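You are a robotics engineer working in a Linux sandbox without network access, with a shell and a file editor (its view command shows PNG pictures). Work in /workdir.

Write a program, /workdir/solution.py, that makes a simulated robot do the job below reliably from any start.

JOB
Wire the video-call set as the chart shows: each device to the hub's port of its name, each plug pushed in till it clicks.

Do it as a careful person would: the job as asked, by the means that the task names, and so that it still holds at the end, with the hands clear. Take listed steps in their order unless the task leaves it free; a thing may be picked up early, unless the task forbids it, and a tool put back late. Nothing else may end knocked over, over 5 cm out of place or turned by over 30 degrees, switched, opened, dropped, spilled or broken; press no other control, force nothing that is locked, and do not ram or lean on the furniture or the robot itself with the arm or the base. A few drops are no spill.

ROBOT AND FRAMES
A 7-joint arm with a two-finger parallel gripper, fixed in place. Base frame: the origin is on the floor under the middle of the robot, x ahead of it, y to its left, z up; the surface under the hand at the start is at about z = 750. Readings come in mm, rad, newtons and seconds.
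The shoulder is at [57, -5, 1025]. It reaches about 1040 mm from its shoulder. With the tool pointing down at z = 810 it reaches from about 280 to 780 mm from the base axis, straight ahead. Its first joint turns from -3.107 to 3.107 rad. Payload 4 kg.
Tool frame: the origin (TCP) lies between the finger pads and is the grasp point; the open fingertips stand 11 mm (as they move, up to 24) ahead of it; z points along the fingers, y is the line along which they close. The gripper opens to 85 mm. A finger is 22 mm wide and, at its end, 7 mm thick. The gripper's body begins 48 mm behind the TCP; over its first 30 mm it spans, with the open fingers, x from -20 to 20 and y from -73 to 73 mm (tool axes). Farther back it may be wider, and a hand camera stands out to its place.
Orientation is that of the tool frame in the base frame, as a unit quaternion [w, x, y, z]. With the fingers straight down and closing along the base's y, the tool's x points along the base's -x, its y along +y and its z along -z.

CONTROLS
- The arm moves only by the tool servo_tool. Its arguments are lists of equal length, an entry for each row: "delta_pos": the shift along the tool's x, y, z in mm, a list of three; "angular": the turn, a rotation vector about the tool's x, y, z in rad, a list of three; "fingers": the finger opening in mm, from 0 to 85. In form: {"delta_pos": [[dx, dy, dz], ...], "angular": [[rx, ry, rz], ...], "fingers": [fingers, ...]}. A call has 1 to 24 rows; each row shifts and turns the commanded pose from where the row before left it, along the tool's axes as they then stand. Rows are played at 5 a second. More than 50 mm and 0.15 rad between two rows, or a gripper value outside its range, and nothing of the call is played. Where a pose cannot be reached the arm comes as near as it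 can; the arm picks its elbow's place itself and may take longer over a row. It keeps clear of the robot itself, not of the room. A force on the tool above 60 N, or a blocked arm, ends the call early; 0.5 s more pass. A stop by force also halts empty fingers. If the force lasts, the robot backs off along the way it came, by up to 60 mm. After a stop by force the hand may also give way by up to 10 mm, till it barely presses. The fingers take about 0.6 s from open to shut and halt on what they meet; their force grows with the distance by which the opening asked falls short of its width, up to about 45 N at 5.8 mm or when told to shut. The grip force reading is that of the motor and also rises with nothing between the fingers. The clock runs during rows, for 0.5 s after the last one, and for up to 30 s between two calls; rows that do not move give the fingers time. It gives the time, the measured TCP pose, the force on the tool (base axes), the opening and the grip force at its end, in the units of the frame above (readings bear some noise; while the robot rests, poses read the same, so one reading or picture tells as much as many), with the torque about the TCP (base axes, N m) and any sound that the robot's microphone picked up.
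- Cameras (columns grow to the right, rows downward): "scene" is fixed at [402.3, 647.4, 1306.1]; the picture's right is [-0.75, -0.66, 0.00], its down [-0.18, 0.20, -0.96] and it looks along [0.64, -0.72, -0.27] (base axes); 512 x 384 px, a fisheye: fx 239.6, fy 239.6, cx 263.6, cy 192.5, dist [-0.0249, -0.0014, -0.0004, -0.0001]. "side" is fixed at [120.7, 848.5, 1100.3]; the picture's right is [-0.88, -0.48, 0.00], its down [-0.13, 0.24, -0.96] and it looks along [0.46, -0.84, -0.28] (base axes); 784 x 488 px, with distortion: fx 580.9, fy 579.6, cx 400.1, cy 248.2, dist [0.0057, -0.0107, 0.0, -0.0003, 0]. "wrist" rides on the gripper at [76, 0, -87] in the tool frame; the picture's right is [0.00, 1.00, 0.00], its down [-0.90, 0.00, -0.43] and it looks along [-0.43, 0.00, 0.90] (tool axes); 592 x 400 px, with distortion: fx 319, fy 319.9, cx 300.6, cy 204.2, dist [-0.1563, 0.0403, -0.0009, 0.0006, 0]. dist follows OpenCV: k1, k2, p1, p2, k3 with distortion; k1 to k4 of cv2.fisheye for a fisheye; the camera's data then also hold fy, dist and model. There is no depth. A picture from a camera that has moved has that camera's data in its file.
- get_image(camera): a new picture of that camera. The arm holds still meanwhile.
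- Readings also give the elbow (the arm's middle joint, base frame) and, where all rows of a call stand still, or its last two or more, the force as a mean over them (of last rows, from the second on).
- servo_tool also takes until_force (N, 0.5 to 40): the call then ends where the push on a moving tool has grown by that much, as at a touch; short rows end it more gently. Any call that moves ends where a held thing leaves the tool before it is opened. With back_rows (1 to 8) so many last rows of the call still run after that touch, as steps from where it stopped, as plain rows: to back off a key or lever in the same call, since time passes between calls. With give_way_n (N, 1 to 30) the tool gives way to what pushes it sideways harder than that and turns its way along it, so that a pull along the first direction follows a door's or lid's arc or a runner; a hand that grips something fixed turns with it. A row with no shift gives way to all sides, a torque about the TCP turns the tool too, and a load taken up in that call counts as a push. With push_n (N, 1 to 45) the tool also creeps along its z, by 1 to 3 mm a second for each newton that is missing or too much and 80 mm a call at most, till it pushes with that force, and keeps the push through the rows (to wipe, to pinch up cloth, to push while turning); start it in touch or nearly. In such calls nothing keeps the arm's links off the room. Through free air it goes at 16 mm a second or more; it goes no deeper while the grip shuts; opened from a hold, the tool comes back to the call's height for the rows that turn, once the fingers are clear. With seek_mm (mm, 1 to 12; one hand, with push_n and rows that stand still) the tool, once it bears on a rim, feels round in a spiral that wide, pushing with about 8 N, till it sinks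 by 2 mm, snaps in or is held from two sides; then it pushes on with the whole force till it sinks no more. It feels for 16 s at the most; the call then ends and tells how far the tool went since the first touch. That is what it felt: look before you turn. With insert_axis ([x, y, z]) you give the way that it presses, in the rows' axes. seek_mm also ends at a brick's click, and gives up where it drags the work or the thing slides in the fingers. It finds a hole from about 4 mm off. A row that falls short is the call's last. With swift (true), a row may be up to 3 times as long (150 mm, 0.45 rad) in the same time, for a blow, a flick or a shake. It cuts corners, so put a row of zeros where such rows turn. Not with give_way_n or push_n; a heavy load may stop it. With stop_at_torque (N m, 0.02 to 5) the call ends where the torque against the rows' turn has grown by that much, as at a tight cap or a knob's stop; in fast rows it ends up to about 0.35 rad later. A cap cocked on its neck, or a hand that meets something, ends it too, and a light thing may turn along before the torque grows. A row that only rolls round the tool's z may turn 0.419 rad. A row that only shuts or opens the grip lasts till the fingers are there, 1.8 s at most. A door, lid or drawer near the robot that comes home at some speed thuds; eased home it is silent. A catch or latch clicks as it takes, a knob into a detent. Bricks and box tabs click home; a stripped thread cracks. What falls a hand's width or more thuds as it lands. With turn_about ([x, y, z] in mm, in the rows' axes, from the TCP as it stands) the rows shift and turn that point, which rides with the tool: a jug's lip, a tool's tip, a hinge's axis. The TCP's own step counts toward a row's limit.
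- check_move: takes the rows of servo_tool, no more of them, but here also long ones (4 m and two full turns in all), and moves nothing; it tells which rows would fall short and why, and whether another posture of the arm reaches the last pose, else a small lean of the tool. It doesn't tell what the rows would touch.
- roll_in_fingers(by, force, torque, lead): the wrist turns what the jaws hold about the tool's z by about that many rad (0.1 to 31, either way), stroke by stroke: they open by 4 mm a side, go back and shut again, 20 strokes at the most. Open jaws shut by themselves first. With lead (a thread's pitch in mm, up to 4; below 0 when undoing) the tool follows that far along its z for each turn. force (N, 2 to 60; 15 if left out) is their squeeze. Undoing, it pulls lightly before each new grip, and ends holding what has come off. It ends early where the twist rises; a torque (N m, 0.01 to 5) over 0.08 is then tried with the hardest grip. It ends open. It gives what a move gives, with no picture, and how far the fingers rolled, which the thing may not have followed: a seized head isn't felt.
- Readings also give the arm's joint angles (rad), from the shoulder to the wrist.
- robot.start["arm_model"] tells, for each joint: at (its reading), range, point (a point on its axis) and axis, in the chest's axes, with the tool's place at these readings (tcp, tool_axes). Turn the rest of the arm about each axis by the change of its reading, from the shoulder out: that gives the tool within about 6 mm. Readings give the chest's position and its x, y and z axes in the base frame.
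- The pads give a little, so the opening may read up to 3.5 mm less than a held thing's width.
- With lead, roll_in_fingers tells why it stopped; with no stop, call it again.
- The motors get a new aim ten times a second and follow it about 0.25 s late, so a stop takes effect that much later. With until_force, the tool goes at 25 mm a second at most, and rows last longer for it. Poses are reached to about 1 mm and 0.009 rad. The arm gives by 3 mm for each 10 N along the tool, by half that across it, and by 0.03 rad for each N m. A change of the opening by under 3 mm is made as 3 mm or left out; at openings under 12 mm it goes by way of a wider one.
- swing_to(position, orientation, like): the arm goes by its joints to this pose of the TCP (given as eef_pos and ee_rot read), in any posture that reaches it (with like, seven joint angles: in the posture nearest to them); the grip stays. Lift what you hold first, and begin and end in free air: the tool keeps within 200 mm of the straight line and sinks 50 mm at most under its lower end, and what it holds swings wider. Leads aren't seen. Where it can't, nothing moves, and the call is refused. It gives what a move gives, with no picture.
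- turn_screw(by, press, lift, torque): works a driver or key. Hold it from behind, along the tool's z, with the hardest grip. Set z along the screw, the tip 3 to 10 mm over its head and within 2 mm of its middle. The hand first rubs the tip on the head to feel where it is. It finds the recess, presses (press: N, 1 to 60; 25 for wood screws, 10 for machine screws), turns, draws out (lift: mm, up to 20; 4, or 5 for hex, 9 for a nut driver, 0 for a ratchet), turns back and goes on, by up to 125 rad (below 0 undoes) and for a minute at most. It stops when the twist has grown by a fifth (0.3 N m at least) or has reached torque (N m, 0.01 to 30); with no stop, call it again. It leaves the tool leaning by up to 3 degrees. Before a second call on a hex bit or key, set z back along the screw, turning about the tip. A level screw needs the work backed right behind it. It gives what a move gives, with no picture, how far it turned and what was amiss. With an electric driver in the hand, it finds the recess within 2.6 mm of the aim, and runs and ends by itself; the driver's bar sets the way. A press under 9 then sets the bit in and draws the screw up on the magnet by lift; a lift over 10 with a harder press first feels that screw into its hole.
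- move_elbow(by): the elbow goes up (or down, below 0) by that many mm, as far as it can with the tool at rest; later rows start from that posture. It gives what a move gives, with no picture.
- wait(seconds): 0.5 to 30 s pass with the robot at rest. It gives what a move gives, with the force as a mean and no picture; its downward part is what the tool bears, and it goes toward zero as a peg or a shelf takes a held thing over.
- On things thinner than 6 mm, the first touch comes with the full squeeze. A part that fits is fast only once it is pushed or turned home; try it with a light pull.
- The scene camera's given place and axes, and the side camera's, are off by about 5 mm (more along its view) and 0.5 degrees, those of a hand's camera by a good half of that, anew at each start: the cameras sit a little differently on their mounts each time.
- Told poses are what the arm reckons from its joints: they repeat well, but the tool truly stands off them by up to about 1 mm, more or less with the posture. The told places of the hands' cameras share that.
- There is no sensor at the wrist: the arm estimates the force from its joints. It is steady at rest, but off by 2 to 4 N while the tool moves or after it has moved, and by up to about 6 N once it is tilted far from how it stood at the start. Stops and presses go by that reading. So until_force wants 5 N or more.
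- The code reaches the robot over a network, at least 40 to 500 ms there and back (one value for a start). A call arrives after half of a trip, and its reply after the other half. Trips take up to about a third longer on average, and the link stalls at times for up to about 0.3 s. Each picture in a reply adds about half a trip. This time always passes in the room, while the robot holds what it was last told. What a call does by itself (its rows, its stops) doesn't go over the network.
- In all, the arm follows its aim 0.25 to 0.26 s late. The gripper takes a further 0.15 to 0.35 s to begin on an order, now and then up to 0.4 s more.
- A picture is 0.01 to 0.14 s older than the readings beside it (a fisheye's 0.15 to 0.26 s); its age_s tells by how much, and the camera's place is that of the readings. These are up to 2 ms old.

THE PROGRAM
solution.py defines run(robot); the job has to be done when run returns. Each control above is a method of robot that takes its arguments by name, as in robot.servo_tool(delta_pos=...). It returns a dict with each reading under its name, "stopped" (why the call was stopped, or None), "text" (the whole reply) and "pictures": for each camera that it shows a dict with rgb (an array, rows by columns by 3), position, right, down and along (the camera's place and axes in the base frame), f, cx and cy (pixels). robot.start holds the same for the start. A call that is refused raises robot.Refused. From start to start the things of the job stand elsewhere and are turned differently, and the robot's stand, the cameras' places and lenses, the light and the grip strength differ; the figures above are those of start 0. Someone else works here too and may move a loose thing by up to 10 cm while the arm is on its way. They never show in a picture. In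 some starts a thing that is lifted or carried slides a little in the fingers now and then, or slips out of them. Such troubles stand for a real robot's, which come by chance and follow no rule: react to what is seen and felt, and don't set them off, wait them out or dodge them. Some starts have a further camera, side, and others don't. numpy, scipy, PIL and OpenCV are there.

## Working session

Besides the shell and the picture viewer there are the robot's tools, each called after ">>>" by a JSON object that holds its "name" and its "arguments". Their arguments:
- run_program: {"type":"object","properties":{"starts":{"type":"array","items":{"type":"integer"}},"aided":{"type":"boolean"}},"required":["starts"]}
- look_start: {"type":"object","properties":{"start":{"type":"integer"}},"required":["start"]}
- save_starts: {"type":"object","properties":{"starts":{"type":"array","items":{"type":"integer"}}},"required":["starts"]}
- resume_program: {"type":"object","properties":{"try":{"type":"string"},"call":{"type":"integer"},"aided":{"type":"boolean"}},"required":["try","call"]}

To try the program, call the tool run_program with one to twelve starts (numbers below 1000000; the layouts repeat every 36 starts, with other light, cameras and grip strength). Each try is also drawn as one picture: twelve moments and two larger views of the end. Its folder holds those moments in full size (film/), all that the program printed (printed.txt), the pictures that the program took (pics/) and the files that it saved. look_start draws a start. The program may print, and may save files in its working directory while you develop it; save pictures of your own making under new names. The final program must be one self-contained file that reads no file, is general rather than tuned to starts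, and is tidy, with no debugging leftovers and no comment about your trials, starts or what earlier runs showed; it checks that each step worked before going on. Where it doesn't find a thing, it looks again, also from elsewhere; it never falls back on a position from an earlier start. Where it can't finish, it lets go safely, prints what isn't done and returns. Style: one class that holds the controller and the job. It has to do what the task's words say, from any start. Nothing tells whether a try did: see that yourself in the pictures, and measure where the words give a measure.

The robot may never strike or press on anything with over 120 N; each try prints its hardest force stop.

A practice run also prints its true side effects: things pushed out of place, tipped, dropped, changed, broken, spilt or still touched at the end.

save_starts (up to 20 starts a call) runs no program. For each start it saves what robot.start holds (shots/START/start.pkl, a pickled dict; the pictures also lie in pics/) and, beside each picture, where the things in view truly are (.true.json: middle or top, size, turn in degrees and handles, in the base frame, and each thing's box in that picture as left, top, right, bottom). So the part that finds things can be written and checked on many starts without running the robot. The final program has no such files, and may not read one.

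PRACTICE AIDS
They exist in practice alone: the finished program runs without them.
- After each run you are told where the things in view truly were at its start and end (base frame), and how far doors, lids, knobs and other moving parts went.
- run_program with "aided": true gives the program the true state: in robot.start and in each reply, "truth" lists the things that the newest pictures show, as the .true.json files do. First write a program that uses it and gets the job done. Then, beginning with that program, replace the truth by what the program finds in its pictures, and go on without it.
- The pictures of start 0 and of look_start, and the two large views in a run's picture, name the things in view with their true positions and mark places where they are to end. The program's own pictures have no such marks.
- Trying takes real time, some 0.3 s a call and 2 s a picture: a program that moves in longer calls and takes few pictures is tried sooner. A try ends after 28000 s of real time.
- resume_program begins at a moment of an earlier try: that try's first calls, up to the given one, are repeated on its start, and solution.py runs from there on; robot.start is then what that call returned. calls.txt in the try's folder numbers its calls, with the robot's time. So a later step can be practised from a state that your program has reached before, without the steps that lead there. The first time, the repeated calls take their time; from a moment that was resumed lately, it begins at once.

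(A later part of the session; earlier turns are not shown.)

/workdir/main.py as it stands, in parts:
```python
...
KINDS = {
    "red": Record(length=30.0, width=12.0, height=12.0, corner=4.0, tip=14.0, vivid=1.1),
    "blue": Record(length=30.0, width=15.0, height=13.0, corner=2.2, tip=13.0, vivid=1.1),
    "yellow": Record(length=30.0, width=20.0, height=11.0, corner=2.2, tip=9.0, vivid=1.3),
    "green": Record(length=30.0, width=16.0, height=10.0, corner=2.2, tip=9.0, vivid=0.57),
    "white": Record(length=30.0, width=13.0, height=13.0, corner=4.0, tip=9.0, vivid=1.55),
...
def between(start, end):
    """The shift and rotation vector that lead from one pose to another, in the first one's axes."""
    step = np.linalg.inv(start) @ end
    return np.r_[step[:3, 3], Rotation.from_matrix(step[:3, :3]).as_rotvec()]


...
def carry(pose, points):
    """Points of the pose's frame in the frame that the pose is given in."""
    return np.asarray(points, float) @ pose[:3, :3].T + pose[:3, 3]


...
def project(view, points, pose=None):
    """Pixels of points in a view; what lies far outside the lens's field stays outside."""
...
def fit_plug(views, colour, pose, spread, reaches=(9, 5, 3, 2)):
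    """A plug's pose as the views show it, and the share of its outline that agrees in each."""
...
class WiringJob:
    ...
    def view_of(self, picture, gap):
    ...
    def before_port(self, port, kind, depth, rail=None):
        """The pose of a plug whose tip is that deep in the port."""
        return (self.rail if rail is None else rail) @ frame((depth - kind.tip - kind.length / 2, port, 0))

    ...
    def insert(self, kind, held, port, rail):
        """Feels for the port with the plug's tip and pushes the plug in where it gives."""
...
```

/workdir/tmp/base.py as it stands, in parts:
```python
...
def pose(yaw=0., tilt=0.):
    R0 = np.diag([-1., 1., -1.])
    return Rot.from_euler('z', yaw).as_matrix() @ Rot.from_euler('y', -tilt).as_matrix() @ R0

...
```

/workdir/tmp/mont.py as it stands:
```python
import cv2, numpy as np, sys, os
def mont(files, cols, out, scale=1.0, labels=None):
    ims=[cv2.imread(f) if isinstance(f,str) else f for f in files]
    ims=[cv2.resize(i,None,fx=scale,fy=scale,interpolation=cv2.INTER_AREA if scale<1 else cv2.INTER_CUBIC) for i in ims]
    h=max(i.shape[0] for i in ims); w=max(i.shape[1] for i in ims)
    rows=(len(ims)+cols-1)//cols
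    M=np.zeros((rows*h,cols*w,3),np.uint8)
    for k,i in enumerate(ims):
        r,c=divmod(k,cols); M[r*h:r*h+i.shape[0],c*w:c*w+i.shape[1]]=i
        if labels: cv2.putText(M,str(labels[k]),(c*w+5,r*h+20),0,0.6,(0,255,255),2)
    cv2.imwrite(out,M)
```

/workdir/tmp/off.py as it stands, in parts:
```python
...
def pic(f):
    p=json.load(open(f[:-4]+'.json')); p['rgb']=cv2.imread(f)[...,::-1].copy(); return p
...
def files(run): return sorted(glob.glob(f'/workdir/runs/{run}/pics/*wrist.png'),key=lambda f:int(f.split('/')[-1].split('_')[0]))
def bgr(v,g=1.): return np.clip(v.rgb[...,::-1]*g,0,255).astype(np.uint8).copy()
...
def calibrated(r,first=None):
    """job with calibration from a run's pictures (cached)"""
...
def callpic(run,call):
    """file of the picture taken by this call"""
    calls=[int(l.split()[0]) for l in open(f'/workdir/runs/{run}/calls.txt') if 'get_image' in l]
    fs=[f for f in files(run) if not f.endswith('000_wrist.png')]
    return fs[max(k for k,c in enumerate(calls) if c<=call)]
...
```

>>> {"name": "run_program", "arguments": {"starts": [72024,72025,72026,72027,72028,72029,72030,72031,72032,72033,72034,72035]}}

```text
start 72024: the program ran to its end; ended at 1013 s after 455 calls; force stops 0; side effects: none; picture: runs/057_start72024/film.png
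truly, at the start (base frame, mm): red lead middle [524.0, -18.0, 754.0]; red plug middle [586.0, 69.0, 756.0], turned -51.0 degrees; red plug middle [617.0, 21.0, 756.0], turned -51.0 degrees; blue lead middle [559.0, 177.0, 754.0]; blue plug middle [662.0, 181.0, 756.0], turned -103.0 degrees; blue plug middle [649.0, 127.0, 756.0], turned -103.0 degrees; yellow lead middle [540.0, 518.0, 752.0]; yellow plug middle [636.0, 485.0, 755.0], turned -125.0 degrees; yellow plug middle [605.0, 439.0, 755.0], turned -125.0 degrees; green lead middle [437.0, -216.0, 748.0]; green plug middle [538.0, -213.0, 755.0], turned -104.0 degrees; green plug middle [525.0, -267.0, 755.0], turned -104.0 degrees; blue lead middle [542.0, -78.0, 754.0]; blue plug middle [645.0, -95.0, 756.0], turned -114.0 degrees; blue plug middle [620.0, -146.0, 756.0], turned -116.0 degrees; white lead middle [526.0, 239.0, 753.0]
truly, at the end (base frame, mm): red lead middle [614.0, 328.0, 773.0]; red plug middle [699.0, 445.0, 786.0], turned -90.0 degrees; red plug middle [698.0, 210.0, 786.0], turned -90.0 degrees; blue lead middle [609.0, 266.0, 770.0]; blue plug middle [698.0, 167.0, 786.0], turned 88.0 degrees; blue plug middle [698.0, 365.0, 786.0], turned 91.0 degrees; yellow lead middle [604.0, 203.0, 767.0]; yellow plug middle [696.0, 285.0, 787.0], turned -89.0 degrees; yellow plug middle [696.0, 122.0, 786.0], turned -90.0 degrees; green lead middle [604.0, -3.0, 767.0]; green plug middle [696.0, 78.0, 786.0], turned -90.0 degrees; green plug middle [696.0, -85.0, 786.0], turned -92.0 degrees; blue lead middle [609.0, -65.0, 766.0]; blue plug middle [698.0, 34.0, 786.0], turned -90.0 degrees; blue plug middle [698.0, -164.0, 786.0], turned -92.0 degrees; white lead middle [614.0, -128.0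, 774.0]
All six leads are wired.

start 72025: the program ran to its end; ended at 1038 s after 490 calls; force stops 0; side effects: none; picture: runs/057_start72025/film.png
truly, at the start (base frame, mm): red lead middle [521.0, -78.0, 753.0]; red plug middle [623.0, -56.0, 756.0], turned -93.0 degrees; red plug middle [620.0, -112.0, 756.0], turned -93.0 degrees; blue lead middle [558.0, 62.0, 753.0]; blue plug middle [661.0, 56.0, 756.0], turned -109.0 degrees; blue plug middle [642.0, 3.0, 756.0], turned -109.0 degrees; yellow lead middle [549.0, 329.0, 752.0]; yellow plug middle [624.0, 397.0, 755.0], turned -64.0 degrees; yellow plug middle [648.0, 347.0, 755.0], turned -64.0 degrees; green lead middle [545.0, -307.0, 752.0]; green plug middle [646.0, -298.0, 755.0], turned -101.0 degrees; green plug middle [635.0, -353.0, 755.0], turned -101.0 degrees; blue lead middle [508.0, -254.0, 754.0]; blue plug middle [597.0, -203.0, 756.0], turned -78.0 degrees; blue plug middle [611.0, -258.0, 757.0], turned -76.0 degrees; white lead middle [465.0, 201.0, 752.0]
truly, at the end (base frame, mm): red lead middle [614.0, 228.0, 774.0]; red plug middle [699.0, 345.0, 786.0], turned -89.0 degrees; red plug middle [699.0, 110.0, 786.0], turned -91.0 degrees; blue lead middle [608.0, 164.0, 770.0]; blue plug middle [698.0, 264.0, 786.0], turned -89.0 degrees; blue plug middle [698.0, 66.0, 786.0], turned -91.0 degrees; yellow lead middle [604.0, 104.0, 766.0]; yellow plug middle [696.0, 185.0, 786.0], turned -89.0 degrees; yellow plug middle [696.0, 22.0, 786.0], turned -91.0 degrees; green lead middle [604.0, -103.0, 767.0]; green plug middle [696.0, -23.0, 786.0], turned -89.0 degrees; green plug middle [696.0, -185.0, 786.0], turned -92.0 degrees; blue lead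 middle [609.0, -166.0, 766.0]; blue plug middle [698.0, -67.0, 786.0], turned -90.0 degrees; blue plug middle [698.0, -265.0, 786.0], turned -91.0 degrees; white lead middle [615.0, -228.0, 771.0]
Looking again, since the plug doesn't find the port.
All six leads are wired.

start 72026: the program ran to its end; ended at 736 s after 424 calls; force stops 0; side effects: none; picture: runs/057_start72026/film.png
truly, at the start (base frame, mm): red lead middle [348.0, 78.0, 752.0]; red plug middle [452.0, 85.0, 756.0], turned -102.0 degrees; red plug middle [440.0, 30.0, 756.0], turned -102.0 degrees; blue lead middle [385.0, 239.0, 753.0]; blue plug middle [488.0, 229.0, 756.0], turned -112.0 degrees; blue plug middle [468.0, 177.0, 756.0], turned -111.0 degrees; yellow lead middle [368.0, 429.0, 752.0]; yellow plug middle [465.0, 459.0, 755.0], turned -89.0 degrees; yellow plug middle [466.0, 403.0, 755.0], turned -89.0 degrees; green lead middle [363.0, -206.0, 752.0]; green plug middle [463.0, -189.0, 755.0], turned -96.0 degrees; green plug middle [457.0, -245.0, 755.0], turned -96.0 degrees; blue lead middle [363.0, -34.0, 753.0]; blue plug middle [462.0, -65.0, 756.0], turned -123.0 degrees; blue plug middle [431.0, -112.0, 756.0], turned -123.0 degrees; white lead middle [344.0, 314.0, 754.0]
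truly, at the end (base frame, mm): red lead middle [465.0, 327.0, 772.0]; red plug middle [549.0, 445.0, 786.0], turned -90.0 degrees; red plug middle [549.0, 210.0, 786.0], turned -90.0 degrees; blue lead middle [459.0, 265.0, 766.0]; blue plug middle [549.0, 365.0, 786.0], turned -89.0 degrees; blue plug middle [548.0, 166.0, 786.0], turned -91.0 degrees; yellow lead middle [454.0, 202.0, 768.0]; yellow plug middle [546.0, 284.0, 786.0], turned -88.0 degrees; yellow plug middle [546.0, 122.0, 787.0], turned -91.0 degrees; green lead middle [454.0, -3.0, 769.0]; green plug middle [546.0, 78.0, 786.0], turned -90.0 degrees; green plug middle [546.0, -85.0, 786.0], turned -91.0 degrees; blue lead middle [459.0, -66.0, 766.0]; blue plug middle [548.0, 34.0, 786.0], turned -90.0 degrees; blue plug middle [548.0, -165.0, 786.0], turned -91.0 degrees; white lead middle [465.0, -128.0, 771.0]
All six leads are wired.

start 72027: the program ran to its end; ended at 888 s after 452 calls; force stops 0; side effects: none; picture: runs/057_start72027/film.png
truly, at the start (base frame, mm): red lead middle [411.0, 48.0, 753.0]; red plug middle [512.0, 70.0, 756.0], turned -93.0 degrees; red plug middle [509.0, 14.0, 756.0], turned -93.0 degrees; blue lead middle [383.0, 219.0, 753.0]; blue plug middle [484.0, 241.0, 756.0], turned -94.0 degrees; blue plug middle [480.0, 185.0, 756.0], turned -94.0 degrees; yellow lead middle [330.0, 411.0, 754.0]; yellow plug middle [417.0, 465.0, 755.0], turned -75.0 degrees; yellow plug middle [431.0, 409.0, 756.0], turned -74.0 degrees; green lead middle [370.0, -207.0, 753.0]; green plug middle [474.0, -215.0, 756.0], turned -108.0 degrees; green plug middle [450.0, -263.0, 755.0], turned -109.0 degrees; blue lead middle [380.0, -155.0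, 754.0]; blue plug middle [451.0, -87.0, 756.0], turned -65.0 degrees; blue plug middle [485.0, -131.0, 756.0], turned -62.0 degrees; white lead middle [372.0, 343.0, 753.0]
truly, at the end (base frame, mm): red lead middle [465.0, 328.0, 771.0]; red plug middle [549.0, 445.0, 786.0], turned -90.0 degrees; red plug middle [549.0, 210.0, 786.0], turned -91.0 degrees; blue lead middle [458.0, 261.0, 768.0]; blue plug middle [549.0, 365.0, 786.0], turned -89.0 degrees; blue plug middle [548.0, 166.0, 786.0], turned -91.0 degrees; yellow lead middle [454.0, 208.0, 767.0]; yellow plug middle [546.0, 285.0, 786.0], turned -89.0 degrees; yellow plug middle [546.0, 122.0, 786.0], turned -91.0 degrees; green lead middle [454.0, -4.0, 767.0]; green plug middle [546.0, 77.0, 786.0], turned -89.0 degrees; green plug middle [546.0, -85.0, 786.0], turned -91.0 degrees; blue lead middle [459.0, -65.0, 766.0]; blue plug middle [548.0, 33.0, 786.0], turned -89.0 degrees; blue plug middle [548.0, -165.0, 786.0], turned -91.0 degrees; white lead middle [465.0, -128.0, 772.0]
All six leads are wired.

start 72028: the program ran to its end; ended at 1142 s after 501 calls; force stops 0; side effects: none; picture: runs/057_start72028/film.png
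truly, at the start (base frame, mm): red lead middle [516.0, -75.0, 753.0]; red plug middle [585.0, 3.0, 756.0], turned -57.0 degrees; red plug middle [615.0, -45.0, 756.0], turned -57.0 degrees; blue lead middle [510.0, 60.0, 753.0]; blue plug middle [576.0, 123.0, 756.0], turned -65.0 degrees; blue plug middle [620.0, 89.0, 756.0], turned -66.0 degrees; yellow lead middle [482.0, 438.0, 752.0]; yellow plug middle [581.0, 416.0, 755.0], turned -118.0 degrees; yellow plug middle [554.0, 367.0, 755.0], turned -118.0 degrees; green lead middle [535.0, -288.0, 754.0]; green plug middle [634.0, -287.0, 755.0], turned -107.0 degrees; green plug middle [624.0, -342.0, 755.0], turned -105.0 degrees; blue lead middle [545.0, -199.0, 753.0]; blue plug middle [646.0, -173.0, 756.0], turned -89.0 degrees; blue plug middle [644.0, -230.0, 757.0], turned -94.0 degrees; white lead middle [511.0, 165.0, 753.0]
truly, at the end (base frame, mm): red lead middle [614.0, 278.0, 771.0]; red plug middle [699.0, 395.0, 786.0], turned -90.0 degrees; red plug middle [698.0, 160.0, 786.0], turned -91.0 degrees; blue lead middle [609.0, 215.0, 766.0]; blue plug middle [698.0, 314.0, 786.0], turned -88.0 degrees; blue plug middle [698.0, 116.0, 786.0], turned -91.0 degrees; yellow lead middle [604.0, 153.0, 766.0]; yellow plug middle [696.0, 235.0, 786.0], turned -89.0 degrees; yellow plug middle [696.0, 72.0, 786.0], turned -91.0 degrees; green lead middle [604.0, -49.0, 768.0]; green plug middle [696.0, 28.0, 786.0], turned -89.0 degrees; green plug middle [696.0, -135.0, 786.0], turned -91.0 degrees; blue lead middle [608.0, -115.0, 765.0]; blue plug middle [698.0, -17.0, 786.0], turned -88.0 degrees; blue plug middle [698.0, -215.0, 786.0], turned -92.0 degrees; white lead middle [614.0, -177.0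, 772.0]
Looking again, since there is no good way to go on from this view.
All six leads are wired.

start 72029: the program ran to its end; ended at 854 s after 485 calls; force stops 0; side effects: none; picture: runs/057_start72029/film.png
truly, at the start (base frame, mm): red lead middle [496.0, -33.0, 755.0]; red plug middle [583.0, 25.0, 756.0], turned -72.0 degrees; red plug middle [599.0, -28.0, 756.0], turned -73.0 degrees; blue lead middle [496.0, 196.0, 753.0]; blue plug middle [599.0, 190.0, 756.0], turned -109.0 degrees; blue plug middle [581.0, 137.0, 756.0], turned -109.0 degrees; yellow lead middle [408.0, 467.0, 751.0]; yellow plug middle [507.0, 448.0, 755.0], turned -117.0 degrees; yellow plug middle [482.0, 398.0, 755.0], turned -117.0 degrees; green lead middle [489.0, -233.0, 752.0]; green plug middle [586.0, -204.0, 755.0], turned -89.0 degrees; green plug middle [587.0, -260.0, 755.0], turned -89.0 degrees; blue lead middle [505.0, -100.0, 753.0]; blue plug middle [606.0, -80.0, 756.0], turned -93.0 degrees; blue plug middle [602.0, -135.0, 756.0], turned -94.0 degrees; white lead middle [512.0, 343.0, 753.0]
truly, at the end (base frame, mm): red lead middle [565.0, 328.0, 774.0]; red plug middle [649.0, 445.0, 786.0], turned -90.0 degrees; red plug middle [649.0, 210.0, 786.0], turned -91.0 degrees; blue lead middle [560.0, 269.0, 763.0]; blue plug middle [649.0, 365.0, 786.0], turned -89.0 degrees; blue plug middle [648.0, 166.0, 786.0], turned -92.0 degrees; yellow lead middle [553.0, 204.0, 772.0]; yellow plug middle [647.0, 285.0, 786.0], turned -90.0 degrees; yellow plug middle [646.0, 122.0, 786.0], turned -90.0 degrees; green lead middle [554.0, -4.0, 768.0]; green plug middle [646.0, 77.0, 787.0], turned -89.0 degrees; green plug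 middle [646.0, -85.0, 786.0], turned -91.0 degrees; blue lead middle [559.0, -66.0, 766.0]; blue plug middle [648.0, 33.0, 786.0], turned -90.0 degrees; blue plug middle [648.0, -165.0, 786.0], turned -91.0 degrees; white lead middle [566.0, -132.0, 771.0]
Looking again, since there is no good way to go on from this view.
Looking again, since the red plug isn't in its port.
All six leads are wired.

start 72030: the program ran to its end; ended at 881 s after 467 calls; force stops 0; side effects: none; picture: runs/057_start72030/film.png
truly, at the start (base frame, mm): red lead middle [541.0, -18.0, 755.0]; red plug middle [634.0, 15.0, 757.0], turned -88.0 degrees; red plug middle [647.0, -43.0, 757.0], turned -89.0 degrees; blue lead middle [541.0, 45.0, 754.0]; blue plug middle [614.0, 115.0, 756.0], turned -61.0 degrees; blue plug middle [643.0, 67.0, 756.0], turned -62.0 degrees; yellow lead middle [564.0, 481.0, 752.0]; yellow plug middle [665.0, 470.0, 755.0], turned -112.0 degrees; yellow plug middle [644.0, 418.0, 755.0], turned -112.0 degrees; green lead middle [547.0, -345.0, 752.0]; green plug middle [636.0, -295.0, 755.0], turned -77.0 degrees; green plug middle [649.0, -350.0, 755.0], turned -77.0 degrees; blue lead middle [548.0, -85.0, 753.0]; blue plug middle [644.0, -121.0, 756.0], turned -125.0 degrees; blue plug middle [612.0, -167.0, 756.0], turned -125.0 degrees; white lead middle [538.0, 327.0, 753.0]
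truly, at the end (base frame, mm): red lead middle [616.0, 277.0, 766.0]; red plug middle [699.0, 395.0, 786.0], turned -90.0 degrees; red plug middle [698.0, 160.0, 786.0], turned -91.0 degrees; blue lead middle [608.0, 216.0, 774.0]; blue plug middle [699.0, 116.0, 786.0], turned 90.0 degrees; blue plug middle [699.0, 315.0, 786.0], turned 91.0 degrees; yellow lead middle [604.0, 154.0, 766.0]; yellow plug middle [697.0, 235.0, 786.0], turned -90.0 degrees; yellow plug middle [696.0, 72.0, 786.0], turned -90.0 degrees; green lead middle [603.0, -57.0, 767.0]; green plug middle [695.0, 26.0, 785.0], turned -85.0 degrees; green plug middle [696.0, -135.0, 786.0], turned -91.0 degrees; blue lead middle [609.0, -111.0, 769.0]; blue plug middle [698.0, -17.0, 786.0], turned -88.0 degrees; blue plug middle [698.0, -215.0, 786.0], turned -92.0 degrees; white lead middle [613.0, -179.0, 772.0]
Looking again, since the arm was held up on its way.
All six leads are wired.

start 72031: the program ran to its end; ended at 880 s after 437 calls; force stops 0; side effects: none; picture: runs/057_start72031/film.png
truly, at the start (base frame, mm): red lead middle [421.0, -20.0, 753.0]; red plug middle [521.0, 1.0, 756.0], turned -93.0 degrees; red plug middle [520.0, -56.0, 756.0], turned -96.0 degrees; blue lead middle [402.0, 52.0, 754.0]; blue plug middle [487.0, 114.0, 756.0], turned -66.0 degrees; blue plug middle [505.0, 59.0, 756.0], turned -73.0 degrees; yellow lead middle [331.0, 341.0, 747.0]; yellow plug middle [418.0, 393.0, 756.0], turned -75.0 degrees; yellow plug middle [432.0, 339.0, 755.0], turned -75.0 degrees; green lead middle [464.0, -360.0, 752.0]; green plug middle [555.0, -317.0, 755.0], turned -81.0 degrees; green plug middle [564.0, -372.0, 755.0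], turned -81.0 degrees; blue lead middle [395.0, -161.0, 752.0]; blue plug middle [497.0, -151.0, 756.0], turned -100.0 degrees; blue plug middle [488.0, -206.0, 756.0], turned -100.0 degrees; white lead middle [406.0, 269.0, 752.0]
truly, at the end (base frame, mm): red lead middle [514.0, 278.0, 772.0]; red plug middle [599.0, 395.0, 786.0], turned -90.0 degrees; red plug middle [598.0, 160.0, 786.0], turned -91.0 degrees; blue lead middle [509.0, 215.0, 766.0]; blue plug middle [598.0, 314.0, 786.0], turned -89.0 degrees; blue plug middle [598.0, 116.0, 786.0], turned -91.0 degrees; yellow lead middle [504.0, 152.0, 767.0]; yellow plug middle [596.0, 234.0, 786.0], turned -89.0 degrees; yellow plug middle [596.0, 72.0, 786.0], turned -91.0 degrees; green lead middle [504.0, -55.0, 767.0]; green plug middle [596.0, 27.0, 786.0], turned -88.0 degrees; green plug middle [596.0, -135.0, 786.0], turned -91.0 degrees; blue lead middle [509.0, -116.0, 766.0]; blue plug middle [598.0, -17.0, 786.0], turned -90.0 degrees; blue plug middle [598.0, -215.0, 786.0], turned -90.0 degrees; white lead middle [515.0, -181.0, 771.0]
All six leads are wired.

start 72032: the program ran to its end; ended at 787 s after 444 calls; force stops 0; side effects: none; picture: runs/057_start72032/film.png
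truly, at the start (base frame, mm): red lead middle [448.0, 169.0, 753.0]; red plug middle [555.0, 162.0, 756.0], turned -115.0 degrees; red plug middle [532.0, 111.0, 756.0], turned -115.0 degrees; blue lead middle [410.0, 268.0, 754.0]; blue plug middle [513.0, 264.0, 757.0], turned -108.0 degrees; blue plug middle [495.0, 210.0, 756.0], turned -108.0 degrees; yellow lead middle [368.0, 540.0, 752.0]; yellow plug middle [469.0, 545.0, 755.0], turned -103.0 degrees; yellow plug middle [457.0, 491.0, 755.0], turned -103.0 degrees; green lead middle [456.0, -211.0, 752.0]; green plug middle [528.0, -139.0, 755.0], turned -61.0 degrees; green plug middle [555.0, -188.0, 755.0], turned -61.0 degrees; blue lead middle [392.0, -6.0, 752.0]; blue plug middle [495.0, 1.0, 756.0], turned -102.0 degrees; blue plug middle [484.0, -54.0, 756.0], turned -102.0 degrees; white lead middle [469.0, 320.0, 753.0]
truly, at the end (base frame, mm): red lead middle [514.0, 426.0, 772.0]; red plug middle [599.0, 545.0, 786.0], turned -90.0 degrees; red plug middle [599.0, 311.0, 786.0], turned -92.0 degrees; blue lead middle [509.0, 366.0, 766.0]; blue plug middle [598.0, 465.0, 786.0], turned -89.0 degrees; blue plug middle [598.0, 266.0, 786.0], turned -91.0 degrees; yellow lead middle [504.0, 303.0, 767.0]; yellow plug middle [596.0, 385.0, 786.0], turned -89.0 degrees; yellow plug middle [596.0, 222.0, 786.0], turned -91.0 degrees; green lead middle [504.0, 97.0, 767.0]; green plug middle [596.0, 178.0, 786.0], turned -90.0 degrees; green plug middle [596.0, 16.0, 786.0], turned -91.0 degrees; blue lead middle [509.0, 34.0, 766.0]; blue plug middle [598.0, 134.0, 786.0], turned -89.0 degrees; blue plug middle [598.0, -65.0, 786.0], turned -90.0 degrees; white lead middle [514.0, -27.0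, 772.0]
All six leads are wired.

start 72033: the program ran to its end; ended at 975 s after 464 calls; force stops 0; side effects: none; picture: runs/057_start72033/film.png
truly, at the start (base frame, mm): red lead middle [481.0, -12.0, 753.0]; red plug middle [567.0, 46.0, 756.0], turned -72.0 degrees; red plug middle [584.0, -8.0, 756.0], turned -72.0 degrees; blue lead middle [499.0, 151.0, 753.0]; blue plug middle [597.0, 183.0, 756.0], turned -88.0 degrees; blue plug middle [599.0, 127.0, 756.0], turned -88.0 degrees; yellow lead middle [516.0, 503.0, 752.0]; yellow plug middle [616.0, 485.0, 755.0], turned -117.0 degrees; yellow plug middle [590.0, 435.0, 755.0], turned -117.0 degrees; green lead middle [469.0, -333.0, 752.0]; green plug middle [538.0, -260.0, 755.0], turned -60.0 degrees; green plug middle [567.0, -308.0, 755.0], turned -60.0 degrees; blue lead middle [512.0, -54.0, 754.0]; blue plug middle [607.0, -96.0, 756.0], turned -130.0 degrees; blue plug middle [571.0, -139.0, 756.0], turned -128.0 degrees; white lead middle [434.0, 310.0, 752.0]
truly, at the end (base frame, mm): red lead middle [565.0, 327.0, 772.0]; red plug middle [649.0, 445.0, 786.0], turned -90.0 degrees; red plug middle [649.0, 210.0, 786.0], turned -90.0 degrees; blue lead middle [559.0, 265.0, 766.0]; blue plug middle [649.0, 364.0, 786.0], turned -89.0 degrees; blue plug middle [648.0, 166.0, 786.0], turned -91.0 degrees; yellow lead middle [554.0, 203.0, 767.0]; yellow plug middle [646.0, 284.0, 786.0], turned -88.0 degrees; yellow plug middle [646.0, 122.0, 786.0], turned -91.0 degrees; green lead middle [554.0, -4.0, 769.0]; green plug middle [646.0, 77.0, 786.0], turned -89.0 degrees; green plug middle [646.0, -85.0, 786.0], turned -91.0 degrees; blue lead middle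 [559.0, -66.0, 766.0]; blue plug middle [648.0, 33.0, 786.0], turned -89.0 degrees; blue plug middle [648.0, -165.0, 786.0], turned -91.0 degrees; white lead middle [565.0, -129.0, 770.0]
All six leads are wired.

start 72034: the program ran to its end; ended at 792 s after 440 calls; force stops 0; side effects: none; picture: runs/057_start72034/film.png
truly, at the start (base frame, mm): red lead middle [450.0, 119.0, 753.0]; red plug middle [554.0, 126.0, 756.0], turned -102.0 degrees; red plug middle [542.0, 71.0, 756.0], turned -102.0 degrees; blue lead middle [456.0, 265.0, 753.0]; blue plug middle [559.0, 273.0, 756.0], turned -102.0 degrees; blue plug middle [547.0, 218.0, 756.0], turned -102.0 degrees; yellow lead middle [452.0, 553.0, 752.0]; yellow plug middle [544.0, 596.0, 755.0], turned -81.0 degrees; yellow plug middle [552.0, 540.0, 755.0], turned -81.0 degrees; green lead middle [460.0, -46.0, 752.0]; green plug middle [561.0, -43.0, 755.0], turned -105.0 degrees; green plug middle [549.0, -97.0, 755.0], turned -105.0 degrees; blue lead middle [372.0, -41.0, 753.0]; blue plug middle [439.0, 34.0, 756.0], turned -58.0 degrees; blue plug middle [471.0, -7.0, 760.0], turned -57.0 degrees; white lead middle [399.0, 428.0, 753.0]
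truly, at the end (base frame, mm): red lead middle [514.0, 428.0, 772.0]; red plug middle [599.0, 545.0, 786.0], turned -89.0 degrees; red plug middle [599.0, 310.0, 786.0], turned -91.0 degrees; blue lead middle [509.0, 365.0, 766.0]; blue plug middle [599.0, 464.0, 786.0], turned -89.0 degrees; blue plug middle [598.0, 266.0, 786.0], turned -91.0 degrees; yellow lead middle [504.0, 303.0, 767.0]; yellow plug middle [597.0, 384.0, 786.0], turned -89.0 degrees; yellow plug middle [596.0, 222.0, 786.0], turned -91.0 degrees; green lead middle [505.0, 97.0, 768.0]; green plug middle [596.0, 177.0, 786.0], turned -89.0 degrees; green plug middle [596.0, 15.0, 786.0], turned -91.0 degrees; blue lead middle [509.0, 35.0, 766.0]; blue plug middle [598.0, 133.0, 786.0], turned -89.0 degrees; blue plug middle [598.0, -65.0, 786.0], turned -91.0 degrees; white lead middle [515.0, -28.0, 772.0]
All six leads are wired.

start 72035: the program ran to its end; ended at 850 s after 465 calls; force stops 0; side effects: none; picture: runs/057_start72035/film.png
truly, at the start (base frame, mm): red lead middle [458.0, -24.0, 753.0]; red plug middle [547.0, 35.0, 756.0], turned -71.0 degrees; red plug middle [565.0, -18.0, 756.0], turned -71.0 degrees; blue lead middle [421.0, 94.0, 753.0]; blue plug middle [508.0, 150.0, 756.0], turned -72.0 degrees; blue plug middle [525.0, 97.0, 756.0], turned -72.0 degrees; yellow lead middle [440.0, 489.0, 752.0]; yellow plug middle [535.0, 456.0, 755.0], turned -125.0 degrees; yellow plug middle [503.0, 410.0, 755.0], turned -125.0 degrees; green lead middle [467.0, -144.0, 752.0]; green plug middle [562.0, -177.0, 755.0], turned -125.0 degrees; green plug middle [531.0, -223.0, 755.0], turned -126.0 degrees; blue lead middle [385.0, -130.0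, 753.0]; blue plug middle [472.0, -73.0, 756.0], turned -73.0 degrees; blue plug middle [488.0, -128.0, 758.0], turned -73.0 degrees; white lead middle [374.0, 291.0, 752.0]
truly, at the end (base frame, mm): red lead middle [513.0, 328.0, 771.0]; red plug middle [599.0, 445.0, 786.0], turned -90.0 degrees; red plug middle [599.0, 210.0, 786.0], turned -90.0 degrees; blue lead middle [508.0, 265.0, 768.0]; blue plug middle [598.0, 365.0, 786.0], turned -89.0 degrees; blue plug middle [598.0, 166.0, 786.0], turned -91.0 degrees; yellow lead middle [504.0, 204.0, 766.0]; yellow plug middle [596.0, 285.0, 786.0], turned -90.0 degrees; yellow plug middle [596.0, 122.0, 786.0], turned -91.0 degrees; green lead middle [504.0, -4.0, 767.0]; green plug middle [596.0, 78.0, 786.0], turned -89.0 degrees; green plug middle [596.0, -85.0, 786.0], turned -90.0 degrees; blue lead middle [509.0, -64.0, 766.0]; blue plug middle [598.0, 33.0, 786.0], turned -89.0 degrees; blue plug middle [598.0, -164.0, 786.0], turned -92.0 degrees; white lead middle [514.0, -128.0, 771.0]
All six leads are wired.
```

```bash
cd /workdir && for s in 72025 72029 72030; do echo == $s; cat runs/057_start$s/printed.txt; ls runs/057_start$s/pics | wc -l; grep -vE "servo_tool$|get_image$" runs/057_start$s/calls.txt | cut -c1-150 | head -40; done; sed -n 1,60p tmp/off.py
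```

```text
== 72025
Looking again, since the plug doesn't find the port.
All six leads are wired.
246
1 9.0 s swing_to
21 47.5 s swing_to
49 109.5 s swing_to
90 214.2 s swing_to
152 351.7 s swing_to
267 585.3 s swing_to
343 754.0 s swing_to
406 890.5 s swing_to
490 1037.7 s swing_to
== 72029
Looking again, since there is no good way to go on from this view.
Looking again, since the red plug isn't in its port.
All six leads are wired.
256
1 8.9 s swing_to
21 37.1 s swing_to
41 95.8 s swing_to
64 157.5 s swing_to
127 273.7 s swing_to
187 358.2 s swing_to
339 612.6 s swing_to
360 647.5 s swing_to
395 711.2 s swing_to
436 794.7 s swing_to
479 847.7 s swing_to
== 72030
Looking again, since the arm was held up on its way.
All six leads are wired.
240
1 9.4 s swing_to
21 40.5 s swing_to
69 142.9 s move_elbow
70 144.5 s move_elbow
125 255.9 s swing_to
187 378.8 s swing_to
249 501.7 s swing_to
330 657.2 s swing_to
355 701.1 s swing_to
396 784.8 s swing_to
419 820.8 s swing_to
467 881.1 s swing_to
import sys,glob,json,pickle,re
sys.path.insert(0,'/workdir'); sys.path.insert(0,'/workdir/tmp')
import numpy as np, cv2
import main as M
from main import *
from mont import mont
np.set_printoptions(precision=3,suppress=True,linewidth=200)
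def pic(f):
    p=json.load(open(f[:-4]+'.json')); p['rgb']=cv2.imread(f)[...,::-1].copy(); return p
def job(run):
    s=int(re.search(r'start(\d+)',run).group(1))%36
    return WiringJob(Record(start=pickle.load(open(f'/workdir/shots/{s}/start.pkl','rb'))))
def files(run): return sorted(glob.glob(f'/workdir/runs/{run}/pics/*wrist.png'),key=lambda f:int(f.split('/')[-1].split('_')[0]))
def bgr(v,g=1.): return np.clip(v.rgb[...,::-1]*g,0,255).astype(np.uint8).copy()
import os
def calibrated(r,first=None):
    """job with calibration from a run's pictures (cached)"""
    j=job(r);c=f'/workdir/runs/{r}/calib.pkl'
    if os.path.exists(c):
        j.mount,j.rail,j.bloom=pickle.load(open(c,'rb'))[:3];return j
    fs=files(r)
    k=first if first is not None else (2 if r.startswith('012') else 3)
    v=j.view_of(pic(fs[k-1]),85);rough,_=spot_rail(v);j.rail,_=fit_rail(v,rough,LOOSE_RAIL)
    j.fit_mount([j.view_of(pic(f),85) for f in fs[k:k+7]])
    pickle.dump((j.mount,j.rail,j.bloom),open(c,'wb'));return j
RUNS=['012_start10','012_start24','012_start30']+['013_start%d'%s for s in (4,5,14,17,20,23,25,33)]
COL=dict(red=(0,0,255),blue=(255,120,0),green=(0,200,0),yellow=(0,220,255),white=(255,255,255))
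def px(p): 
    p=np.asarray(p); return np.round(np.stack([PLAN_Y[-1]-p[...,1],PLAN_X[-1]-p[...,0]],-1)).astype(np.int32)
def planimg(maps):
    return np.clip(sum(maps[c][::-1,::-1,None]*np.array(COL[c])*0.6 for c in maps),0,255).astype(np.uint8).copy()

WiringJob.note=lambda self,*a: print(*a)

def callpic(run,call):
    """file of the picture taken by this call"""
    calls=[int(l.split()[0]) for l in open(f'/workdir/runs/{run}/calls.txt') if 'get_image' in l]
    fs=[f for f in files(run) if not f.endswith('000_wrist.png')]
    return fs[max(k for k,c in enumerate(calls) if c<=call)]
def ck(run,call=None):
    """job restored from the last checkpoint at or before this call"""
    cs=sorted(int(re.search(r'ck_(\d+)',f).group(1)) for f in glob.glob(f'/workdir/runs/{run}/ck_*.pkl'))
    c=max(k for k in cs if call is None or k<=call)
    j=WiringJob.__new__(WiringJob); j.__dict__.update(pickle.load(open(f'/workdir/runs/{run}/ck_{c}.pkl','rb'))); return j
def show(run,calls,cols=3,scale=1.0,out='/workdir/tmp/a.png'):
    mont([callpic(run,c) for c in calls],cols,out,scale,calls)
def plans(run,calls=None,cols=3,scale=0.62,out='/workdir/tmp/a.png'):
    fs=sorted(glob.glob(f'/workdir/runs/{run}/plan_*.png'))
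    if calls is not None: fs=[f for f in fs if calls[0]<=int(f[-8:-4])<=calls[1]] if isinstance(calls,tuple) else [f for f in fs if int(f[-8:-4]) in calls]
    mont(fs,cols,out,scale,[int(f[-8:-4]) for f in fs])

def scene_at(run,call):
    """job and views of the survey whose scene was logged at this call"""
    j=ck(run,call-1)
    for k,v in dict(calibrated=True,blind=0,checked=set(),fruitless=0,entangled=False).items(): j.__dict__.setdefault(k,v)
    cs=sorted(int(re.search(r'ck_(\d+)',f).group(1)) for f in glob.glob(f'/workdir/runs/{run}/ck_*.pkl'))
    c0=max(k for k in cs if k<=call-1)
    calls=[int(l.split()[0]) for l in open(f'/workdir/runs/{run}/calls.txt') if 'get_image' in l]
    views=[j.view_of(pic(callpic(run,c)),85) for c in calls if c0<c<=call]
    return j,views
```

```bash
cd /workdir/tmp && cat > lastpics.py <<'EOF'
import sys
from off import *
run=sys.argv[1]; n=int(sys.argv[2])
fs=files(run)[-n:]
mont(fs,4,'/workdir/tmp/a.png',0.6,list(range(len(fs))))
EOF
python3 lastpics.py 057_start72030 12 && cp a.png b.png
python3 - <<'EOF'
import sys; sys.path.insert(0,'/workdir/tmp')
from off import *
for run in ('057_start72025','057_start72029','057_start72030'):
    L=[l.split() for l in open(f'/workdir/runs/{run}/calls.txt')]
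    # runs of servo calls between pictures
    out=[];n=0;t0=0
    for l in L:
        if l[3]=='get_image':
            if n>=9: out.append((int(l[0]),n,round(float(l[1])-t0)))
            n=0;t0=float(l[1])
        else: n+=1
    print(run,out)
EOF
```

```text
057_start72025 [(92, 11, 46), (154, 11, 42), (173, 9, 17), (220, 34, 59), (246, 10, 19), (269, 11, 46), (303, 10, 26), (322, 9, 17), (345, 11, 45), (408, 12, 48), (427, 9, 17), (443, 10, 27), (463, 10, 18)]
057_start72029 [(43, 11, 42), (66, 11, 38), (106, 9, 13), (129, 11, 40), (155, 16, 22), (233, 9, 12), (256, 10, 14), (278, 10, 36), (341, 12, 40), (375, 10, 22), (416, 10, 34), (457, 9, 12)]
057_start72030 [(42, 10, 38), (67, 15, 24), (81, 13, 22), (104, 10, 16), (127, 11, 40), (189, 11, 41), (251, 12, 45), (270, 9, 14), (312, 9, 22), (332, 11, 40), (353, 11, 17), (398, 11, 39), (417, 9, 14), (440, 9, 14)]
```

View /workdir/tmp/b.png

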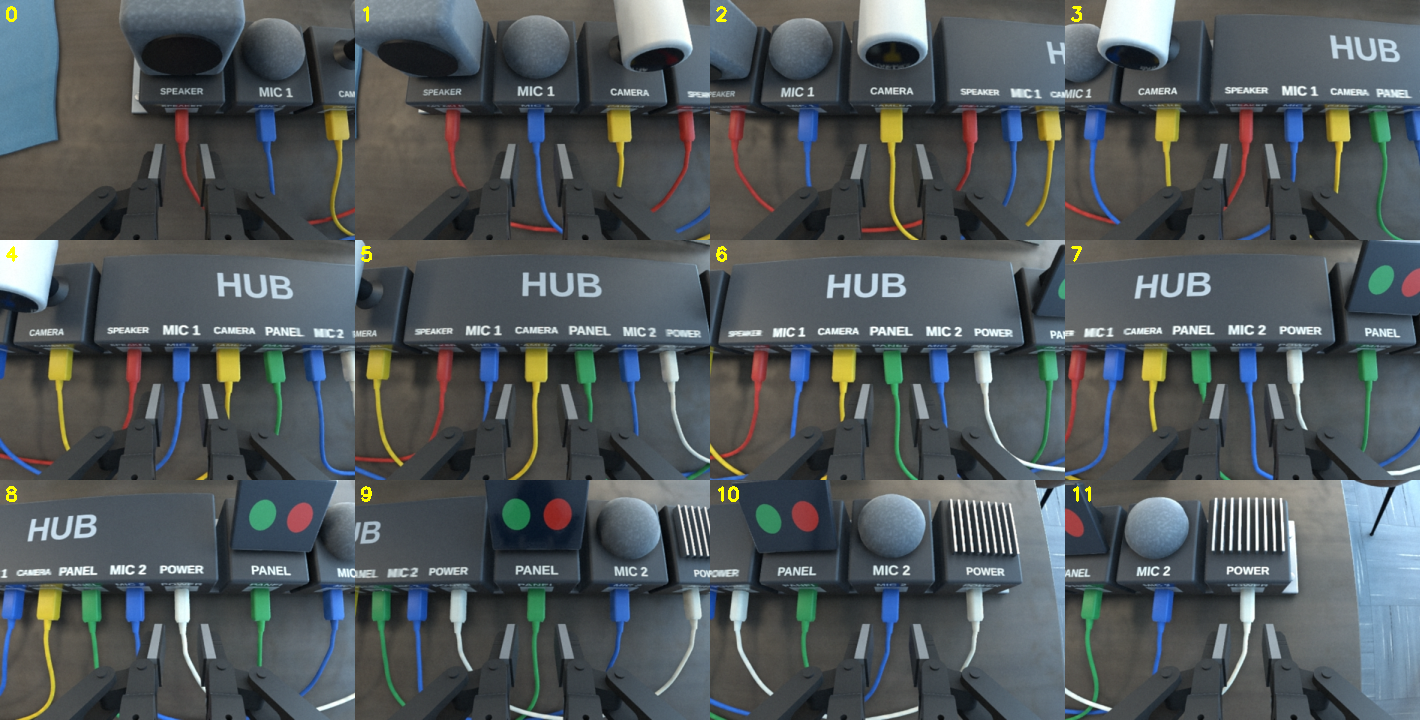

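```bash
cd /workdir/tmp && cat res.sh dev.py full.py | head -120; python3 - <<'EOF'
import sys; sys.path.insert(0,'/workdir/tmp')
from off import *
run='057_start72030'
calls=[int(l.split()[0]) for l in open(f'/workdir/runs/{run}/calls.txt') if 'get_image' in l]
print(calls)
j=calibrated(run,2)
print(j.rail[:3,3])
for c in calls:
    p=pic(callpic(run,c)); v=j.view_of(p,30)
    eye=carry(np.linalg.inv(j.rail),v.pose[:3,3])
    if abs(eye[1]+22)<60 and eye[2]<190: print(c,eye.round())
EOF
```

```text
#!/bin/bash
# res.sh run call rounds : build a solution that goes on from a checkpoint
cd /workdir
cat > tmp/res.py <<EOT

def run(robot):
    j = Dev.resume(robot, "$1", $2)
    j.rounds, j.limit = 0, $3
    try:
        j.wire(j.row)
    except Exception as e:
        j.note(traceback.format_exc()); print(repr(e))
    print("home", len(j.home), "rounds", j.rounds, "setbacks", open("log.txt").read().count("SETBACK"))
EOT
./mk.sh tmp/dev.py tmp/res.py

import pickle, os, traceback
np.set_printoptions(suppress=True, linewidth=200, legacy="1.25")
class Counted:
    def __init__(self, robot, calls=0):
        self.inner, self.calls, self.start, self.Refused = robot, calls, robot.start, robot.Refused
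    def __getattr__(self, name):
        def call(**kw):
            self.calls += 1
            return getattr(self.inner, name)(**kw)
        return call

class Dev(WiringJob):
    limit = 44
    def note(self, *a):
        with open("log.txt", "a") as f:
            print(f"[{self.reading['clock']:.0f} #{self.robot.calls}]", *a, file=f)
    def checkpoint(self, row=None):
        state = {k: v for k, v in self.__dict__.items() if k not in ("robot", "reading")}
        state["reading"] = {k: v for k, v in self.reading.items() if k != "pictures"}
        state["row"] = row
        pickle.dump(state, open(f"ck_{self.robot.calls}.pkl", "wb"))
        self.note("checkpoint", sorted(self.home))
        self.rounds = getattr(self, "rounds", 0) + 1
        if self.rounds > self.limit:
            raise RuntimeError("too many rounds")
    @classmethod
    def resume(cls, robot, run, call):
        j = cls.__new__(cls)
        j.__dict__.update(pickle.load(open(f"/workdir/runs/{run}/ck_{call}.pkl", "rb")))
        j.robot = Counted(robot, call)
        if "eef_pos" in robot.start and run.startswith("042"):
            j.reading = robot.start; j.aim = j.tool()
        for k, v in dict(calibrated=True, blind=0, checked=set(), fruitless=0, entangled=False).items(): j.__dict__.setdefault(k, v)
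        return j
    def command(self, control, **kw):
        super().command(control, **kw)
        r = self.reading
        if r["stopped"] or "out of reach" in r["text"]:
            txt = " / ".join(l for l in r["text"].split("\n") if not l.startswith(("clock", "ee_rot", "chest", "moment", "elbow")))
            if "until_force" not in kw or "reach" in r["text"]:
                self.note("   STOP", repr(r["stopped"]), txt[:520])
    def overview(self, *ys):
        vs = []
        self.fingers = OPEN
        for y in ys:
            self.travel(self.eye_at(carry(self.rail, (-145, y, -37)), 380, 0, 0.45, above=0.18)); vs.append(self.look())
        maps, _ = top_view(vs, self.rail)
        return maps, find_plugs(maps)
    def look(self):
        v = super().look()
        self.shots = getattr(self, "shots", 0) + 1
        self.note("   (pic", self.shots, ")") if False else None
        return v
    def read_scene(self, views):
        scene = super().read_scene(views)
        COL = dict(red=(0,0,255),blue=(255,120,0),green=(0,200,0),yellow=(0,220,255),white=(255,255,255))
        im = np.clip(sum(scene.maps[c][::-1,::-1,None]*np.array(COL[c])*0.9 for c in scene.maps)+scene.fixed[::-1,::-1,None]*60,0,255).astype(np.uint8).copy()
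        px = lambda p: np.round(np.stack([PLAN_Y[-1]-p[...,1],PLAN_X[-1]-p[...,0]],-1)).astype(np.int32)
        for l in scene.leads:
            cv2.polylines(im,[px(l.cable)],False,(255,0,255),1)
            for p in l.plugs:
                cv2.arrowedLine(im,tuple(px(p.at)),tuple(px(p.at+30*unit(p.yaw))),(255,0,255) if lies_free(scene,p) else (0,0,0),2)
        cv2.imwrite(f"plan_{self.robot.calls:04d}.png", im[:390,130:1130])
        return scene

def run(robot):
    j = Dev(Counted(robot))
    try:
        j.wire()
    except Exception:
        j.note(traceback.format_exc()); print(traceback.format_exc()[-200:])
    print("home", len(j.home), "rounds", getattr(j, "rounds", 0), "setbacks", open("log.txt").read().count("SETBACK"))
[3, 5, 7, 9, 11, 13, 15, 17, 19, 23, 25, 27, 29, 31, 42, 44, 46, 51, 67, 81, 84, 86, 88, 93, 104, 107, 109, 111, 113, 115, 127, 129, 131, 136, 145, 148, 150, 152, 157, 166, 169, 171, 173, 175, 177, 189, 191, 193, 198, 206, 209, 211, 213, 218, 227, 230, 232, 234, 236, 238, 251, 253, 255, 260, 270, 273, 275, 277, 282, 291, 294, 296, 298, 300, 302, 312, 314, 316, 318, 320, 332, 334, 336, 341, 353, 357, 359, 361, 366, 375, 378, 380, 382, 384, 386, 398, 400, 402, 407, 417, 421, 423, 425, 430, 440, 442, 444, 446, 448, 450, 452, 454, 456, 458, 460, 462, 464]
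calib [-0.5291, -1.9891, -3.0765, -0.0029, 0.0004, -0.0025] 0.18 0.07 [712.3, 50.3, 785.0]
[712.318  50.314 785.033]
31 [-244.    7.  111.]
44 [-129.    1.  137.]
115 [-165.  -38.  111.]
157 [-48. -65. 138.]
166 [-37. -64. 177.]
198 [-46. -21. 139.]
206 [-43. -21. 178.]
302 [-72. -22. 112.]
341 [-44.  23. 139.]
353 [-42.  23. 177.]
359 [-91. -11. 126.]
452 [-39.  23. 176.]
454 [-39. -21. 177.]
456 [-39. -65. 175.]
```

```bash
cd /workdir/tmp && python3 - <<'EOF'
import sys; sys.path.insert(0,'/workdir/tmp')
from off import *
run='057_start72030'
j=calibrated(run,2)
ims=[]
for c in (166,206,353,454):
    p=pic(callpic(run,c)); v=j.view_of(p,26)
    q=project(v,carry(j.rail,(-15,-22,0))).astype(int)
    im=bgr(v,1.3)[max(q[1]-50,0):q[1]+70,q[0]-45:q[0]+45]
    im=cv2.resize(im,None,fx=4,fy=4,interpolation=cv2.INTER_CUBIC); cv2.putText(im,str(c),(5,20),0,0.7,(0,255,255),2); ims.append(im)
    k=KINDS['green']
    g=j.before_port(-22,k,k.tip)
    pose,sh=fit_plug([v],'green',g,np.array([4,2,0.01,1e-3,1e-3,0.1]),(5,3,2))
    print(c,between(g,pose),sh)
cv2.imwrite('a.png',np.hstack(ims))
EOF
sed -n 196,210p ../runs/057_start72030/calls.txt
```

```text
166 [ 0.  0.  0. -0.  0. -0.] [np.float64(0.0)]
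206 [-1.351 -0.177  0.     0.    -0.     0.004] [np.float64(0.9245283018867925)]
353 [-1.452 -0.805 -0.    -0.    -0.     0.03 ] [np.float64(0.8888888888888888)]
454 [-1.276 -1.677  0.     0.     0.     0.084] [np.float64(0.8490566037735849)]
196 392.9 s servo_tool
197 395.8 s servo_tool
198 395.9 s get_image
199 397.6 s servo_tool
200 399.4 s servo_tool
201 401.1 s servo_tool
202 402.6 s servo_tool
203 403.7 s servo_tool
204 405.4 s servo_tool
205 406.6 s servo_tool
206 406.8 s get_image
207 408.6 s servo_tool
208 410.3 s servo_tool
209 410.5 s get_image
210 415.9 s servo_tool
```

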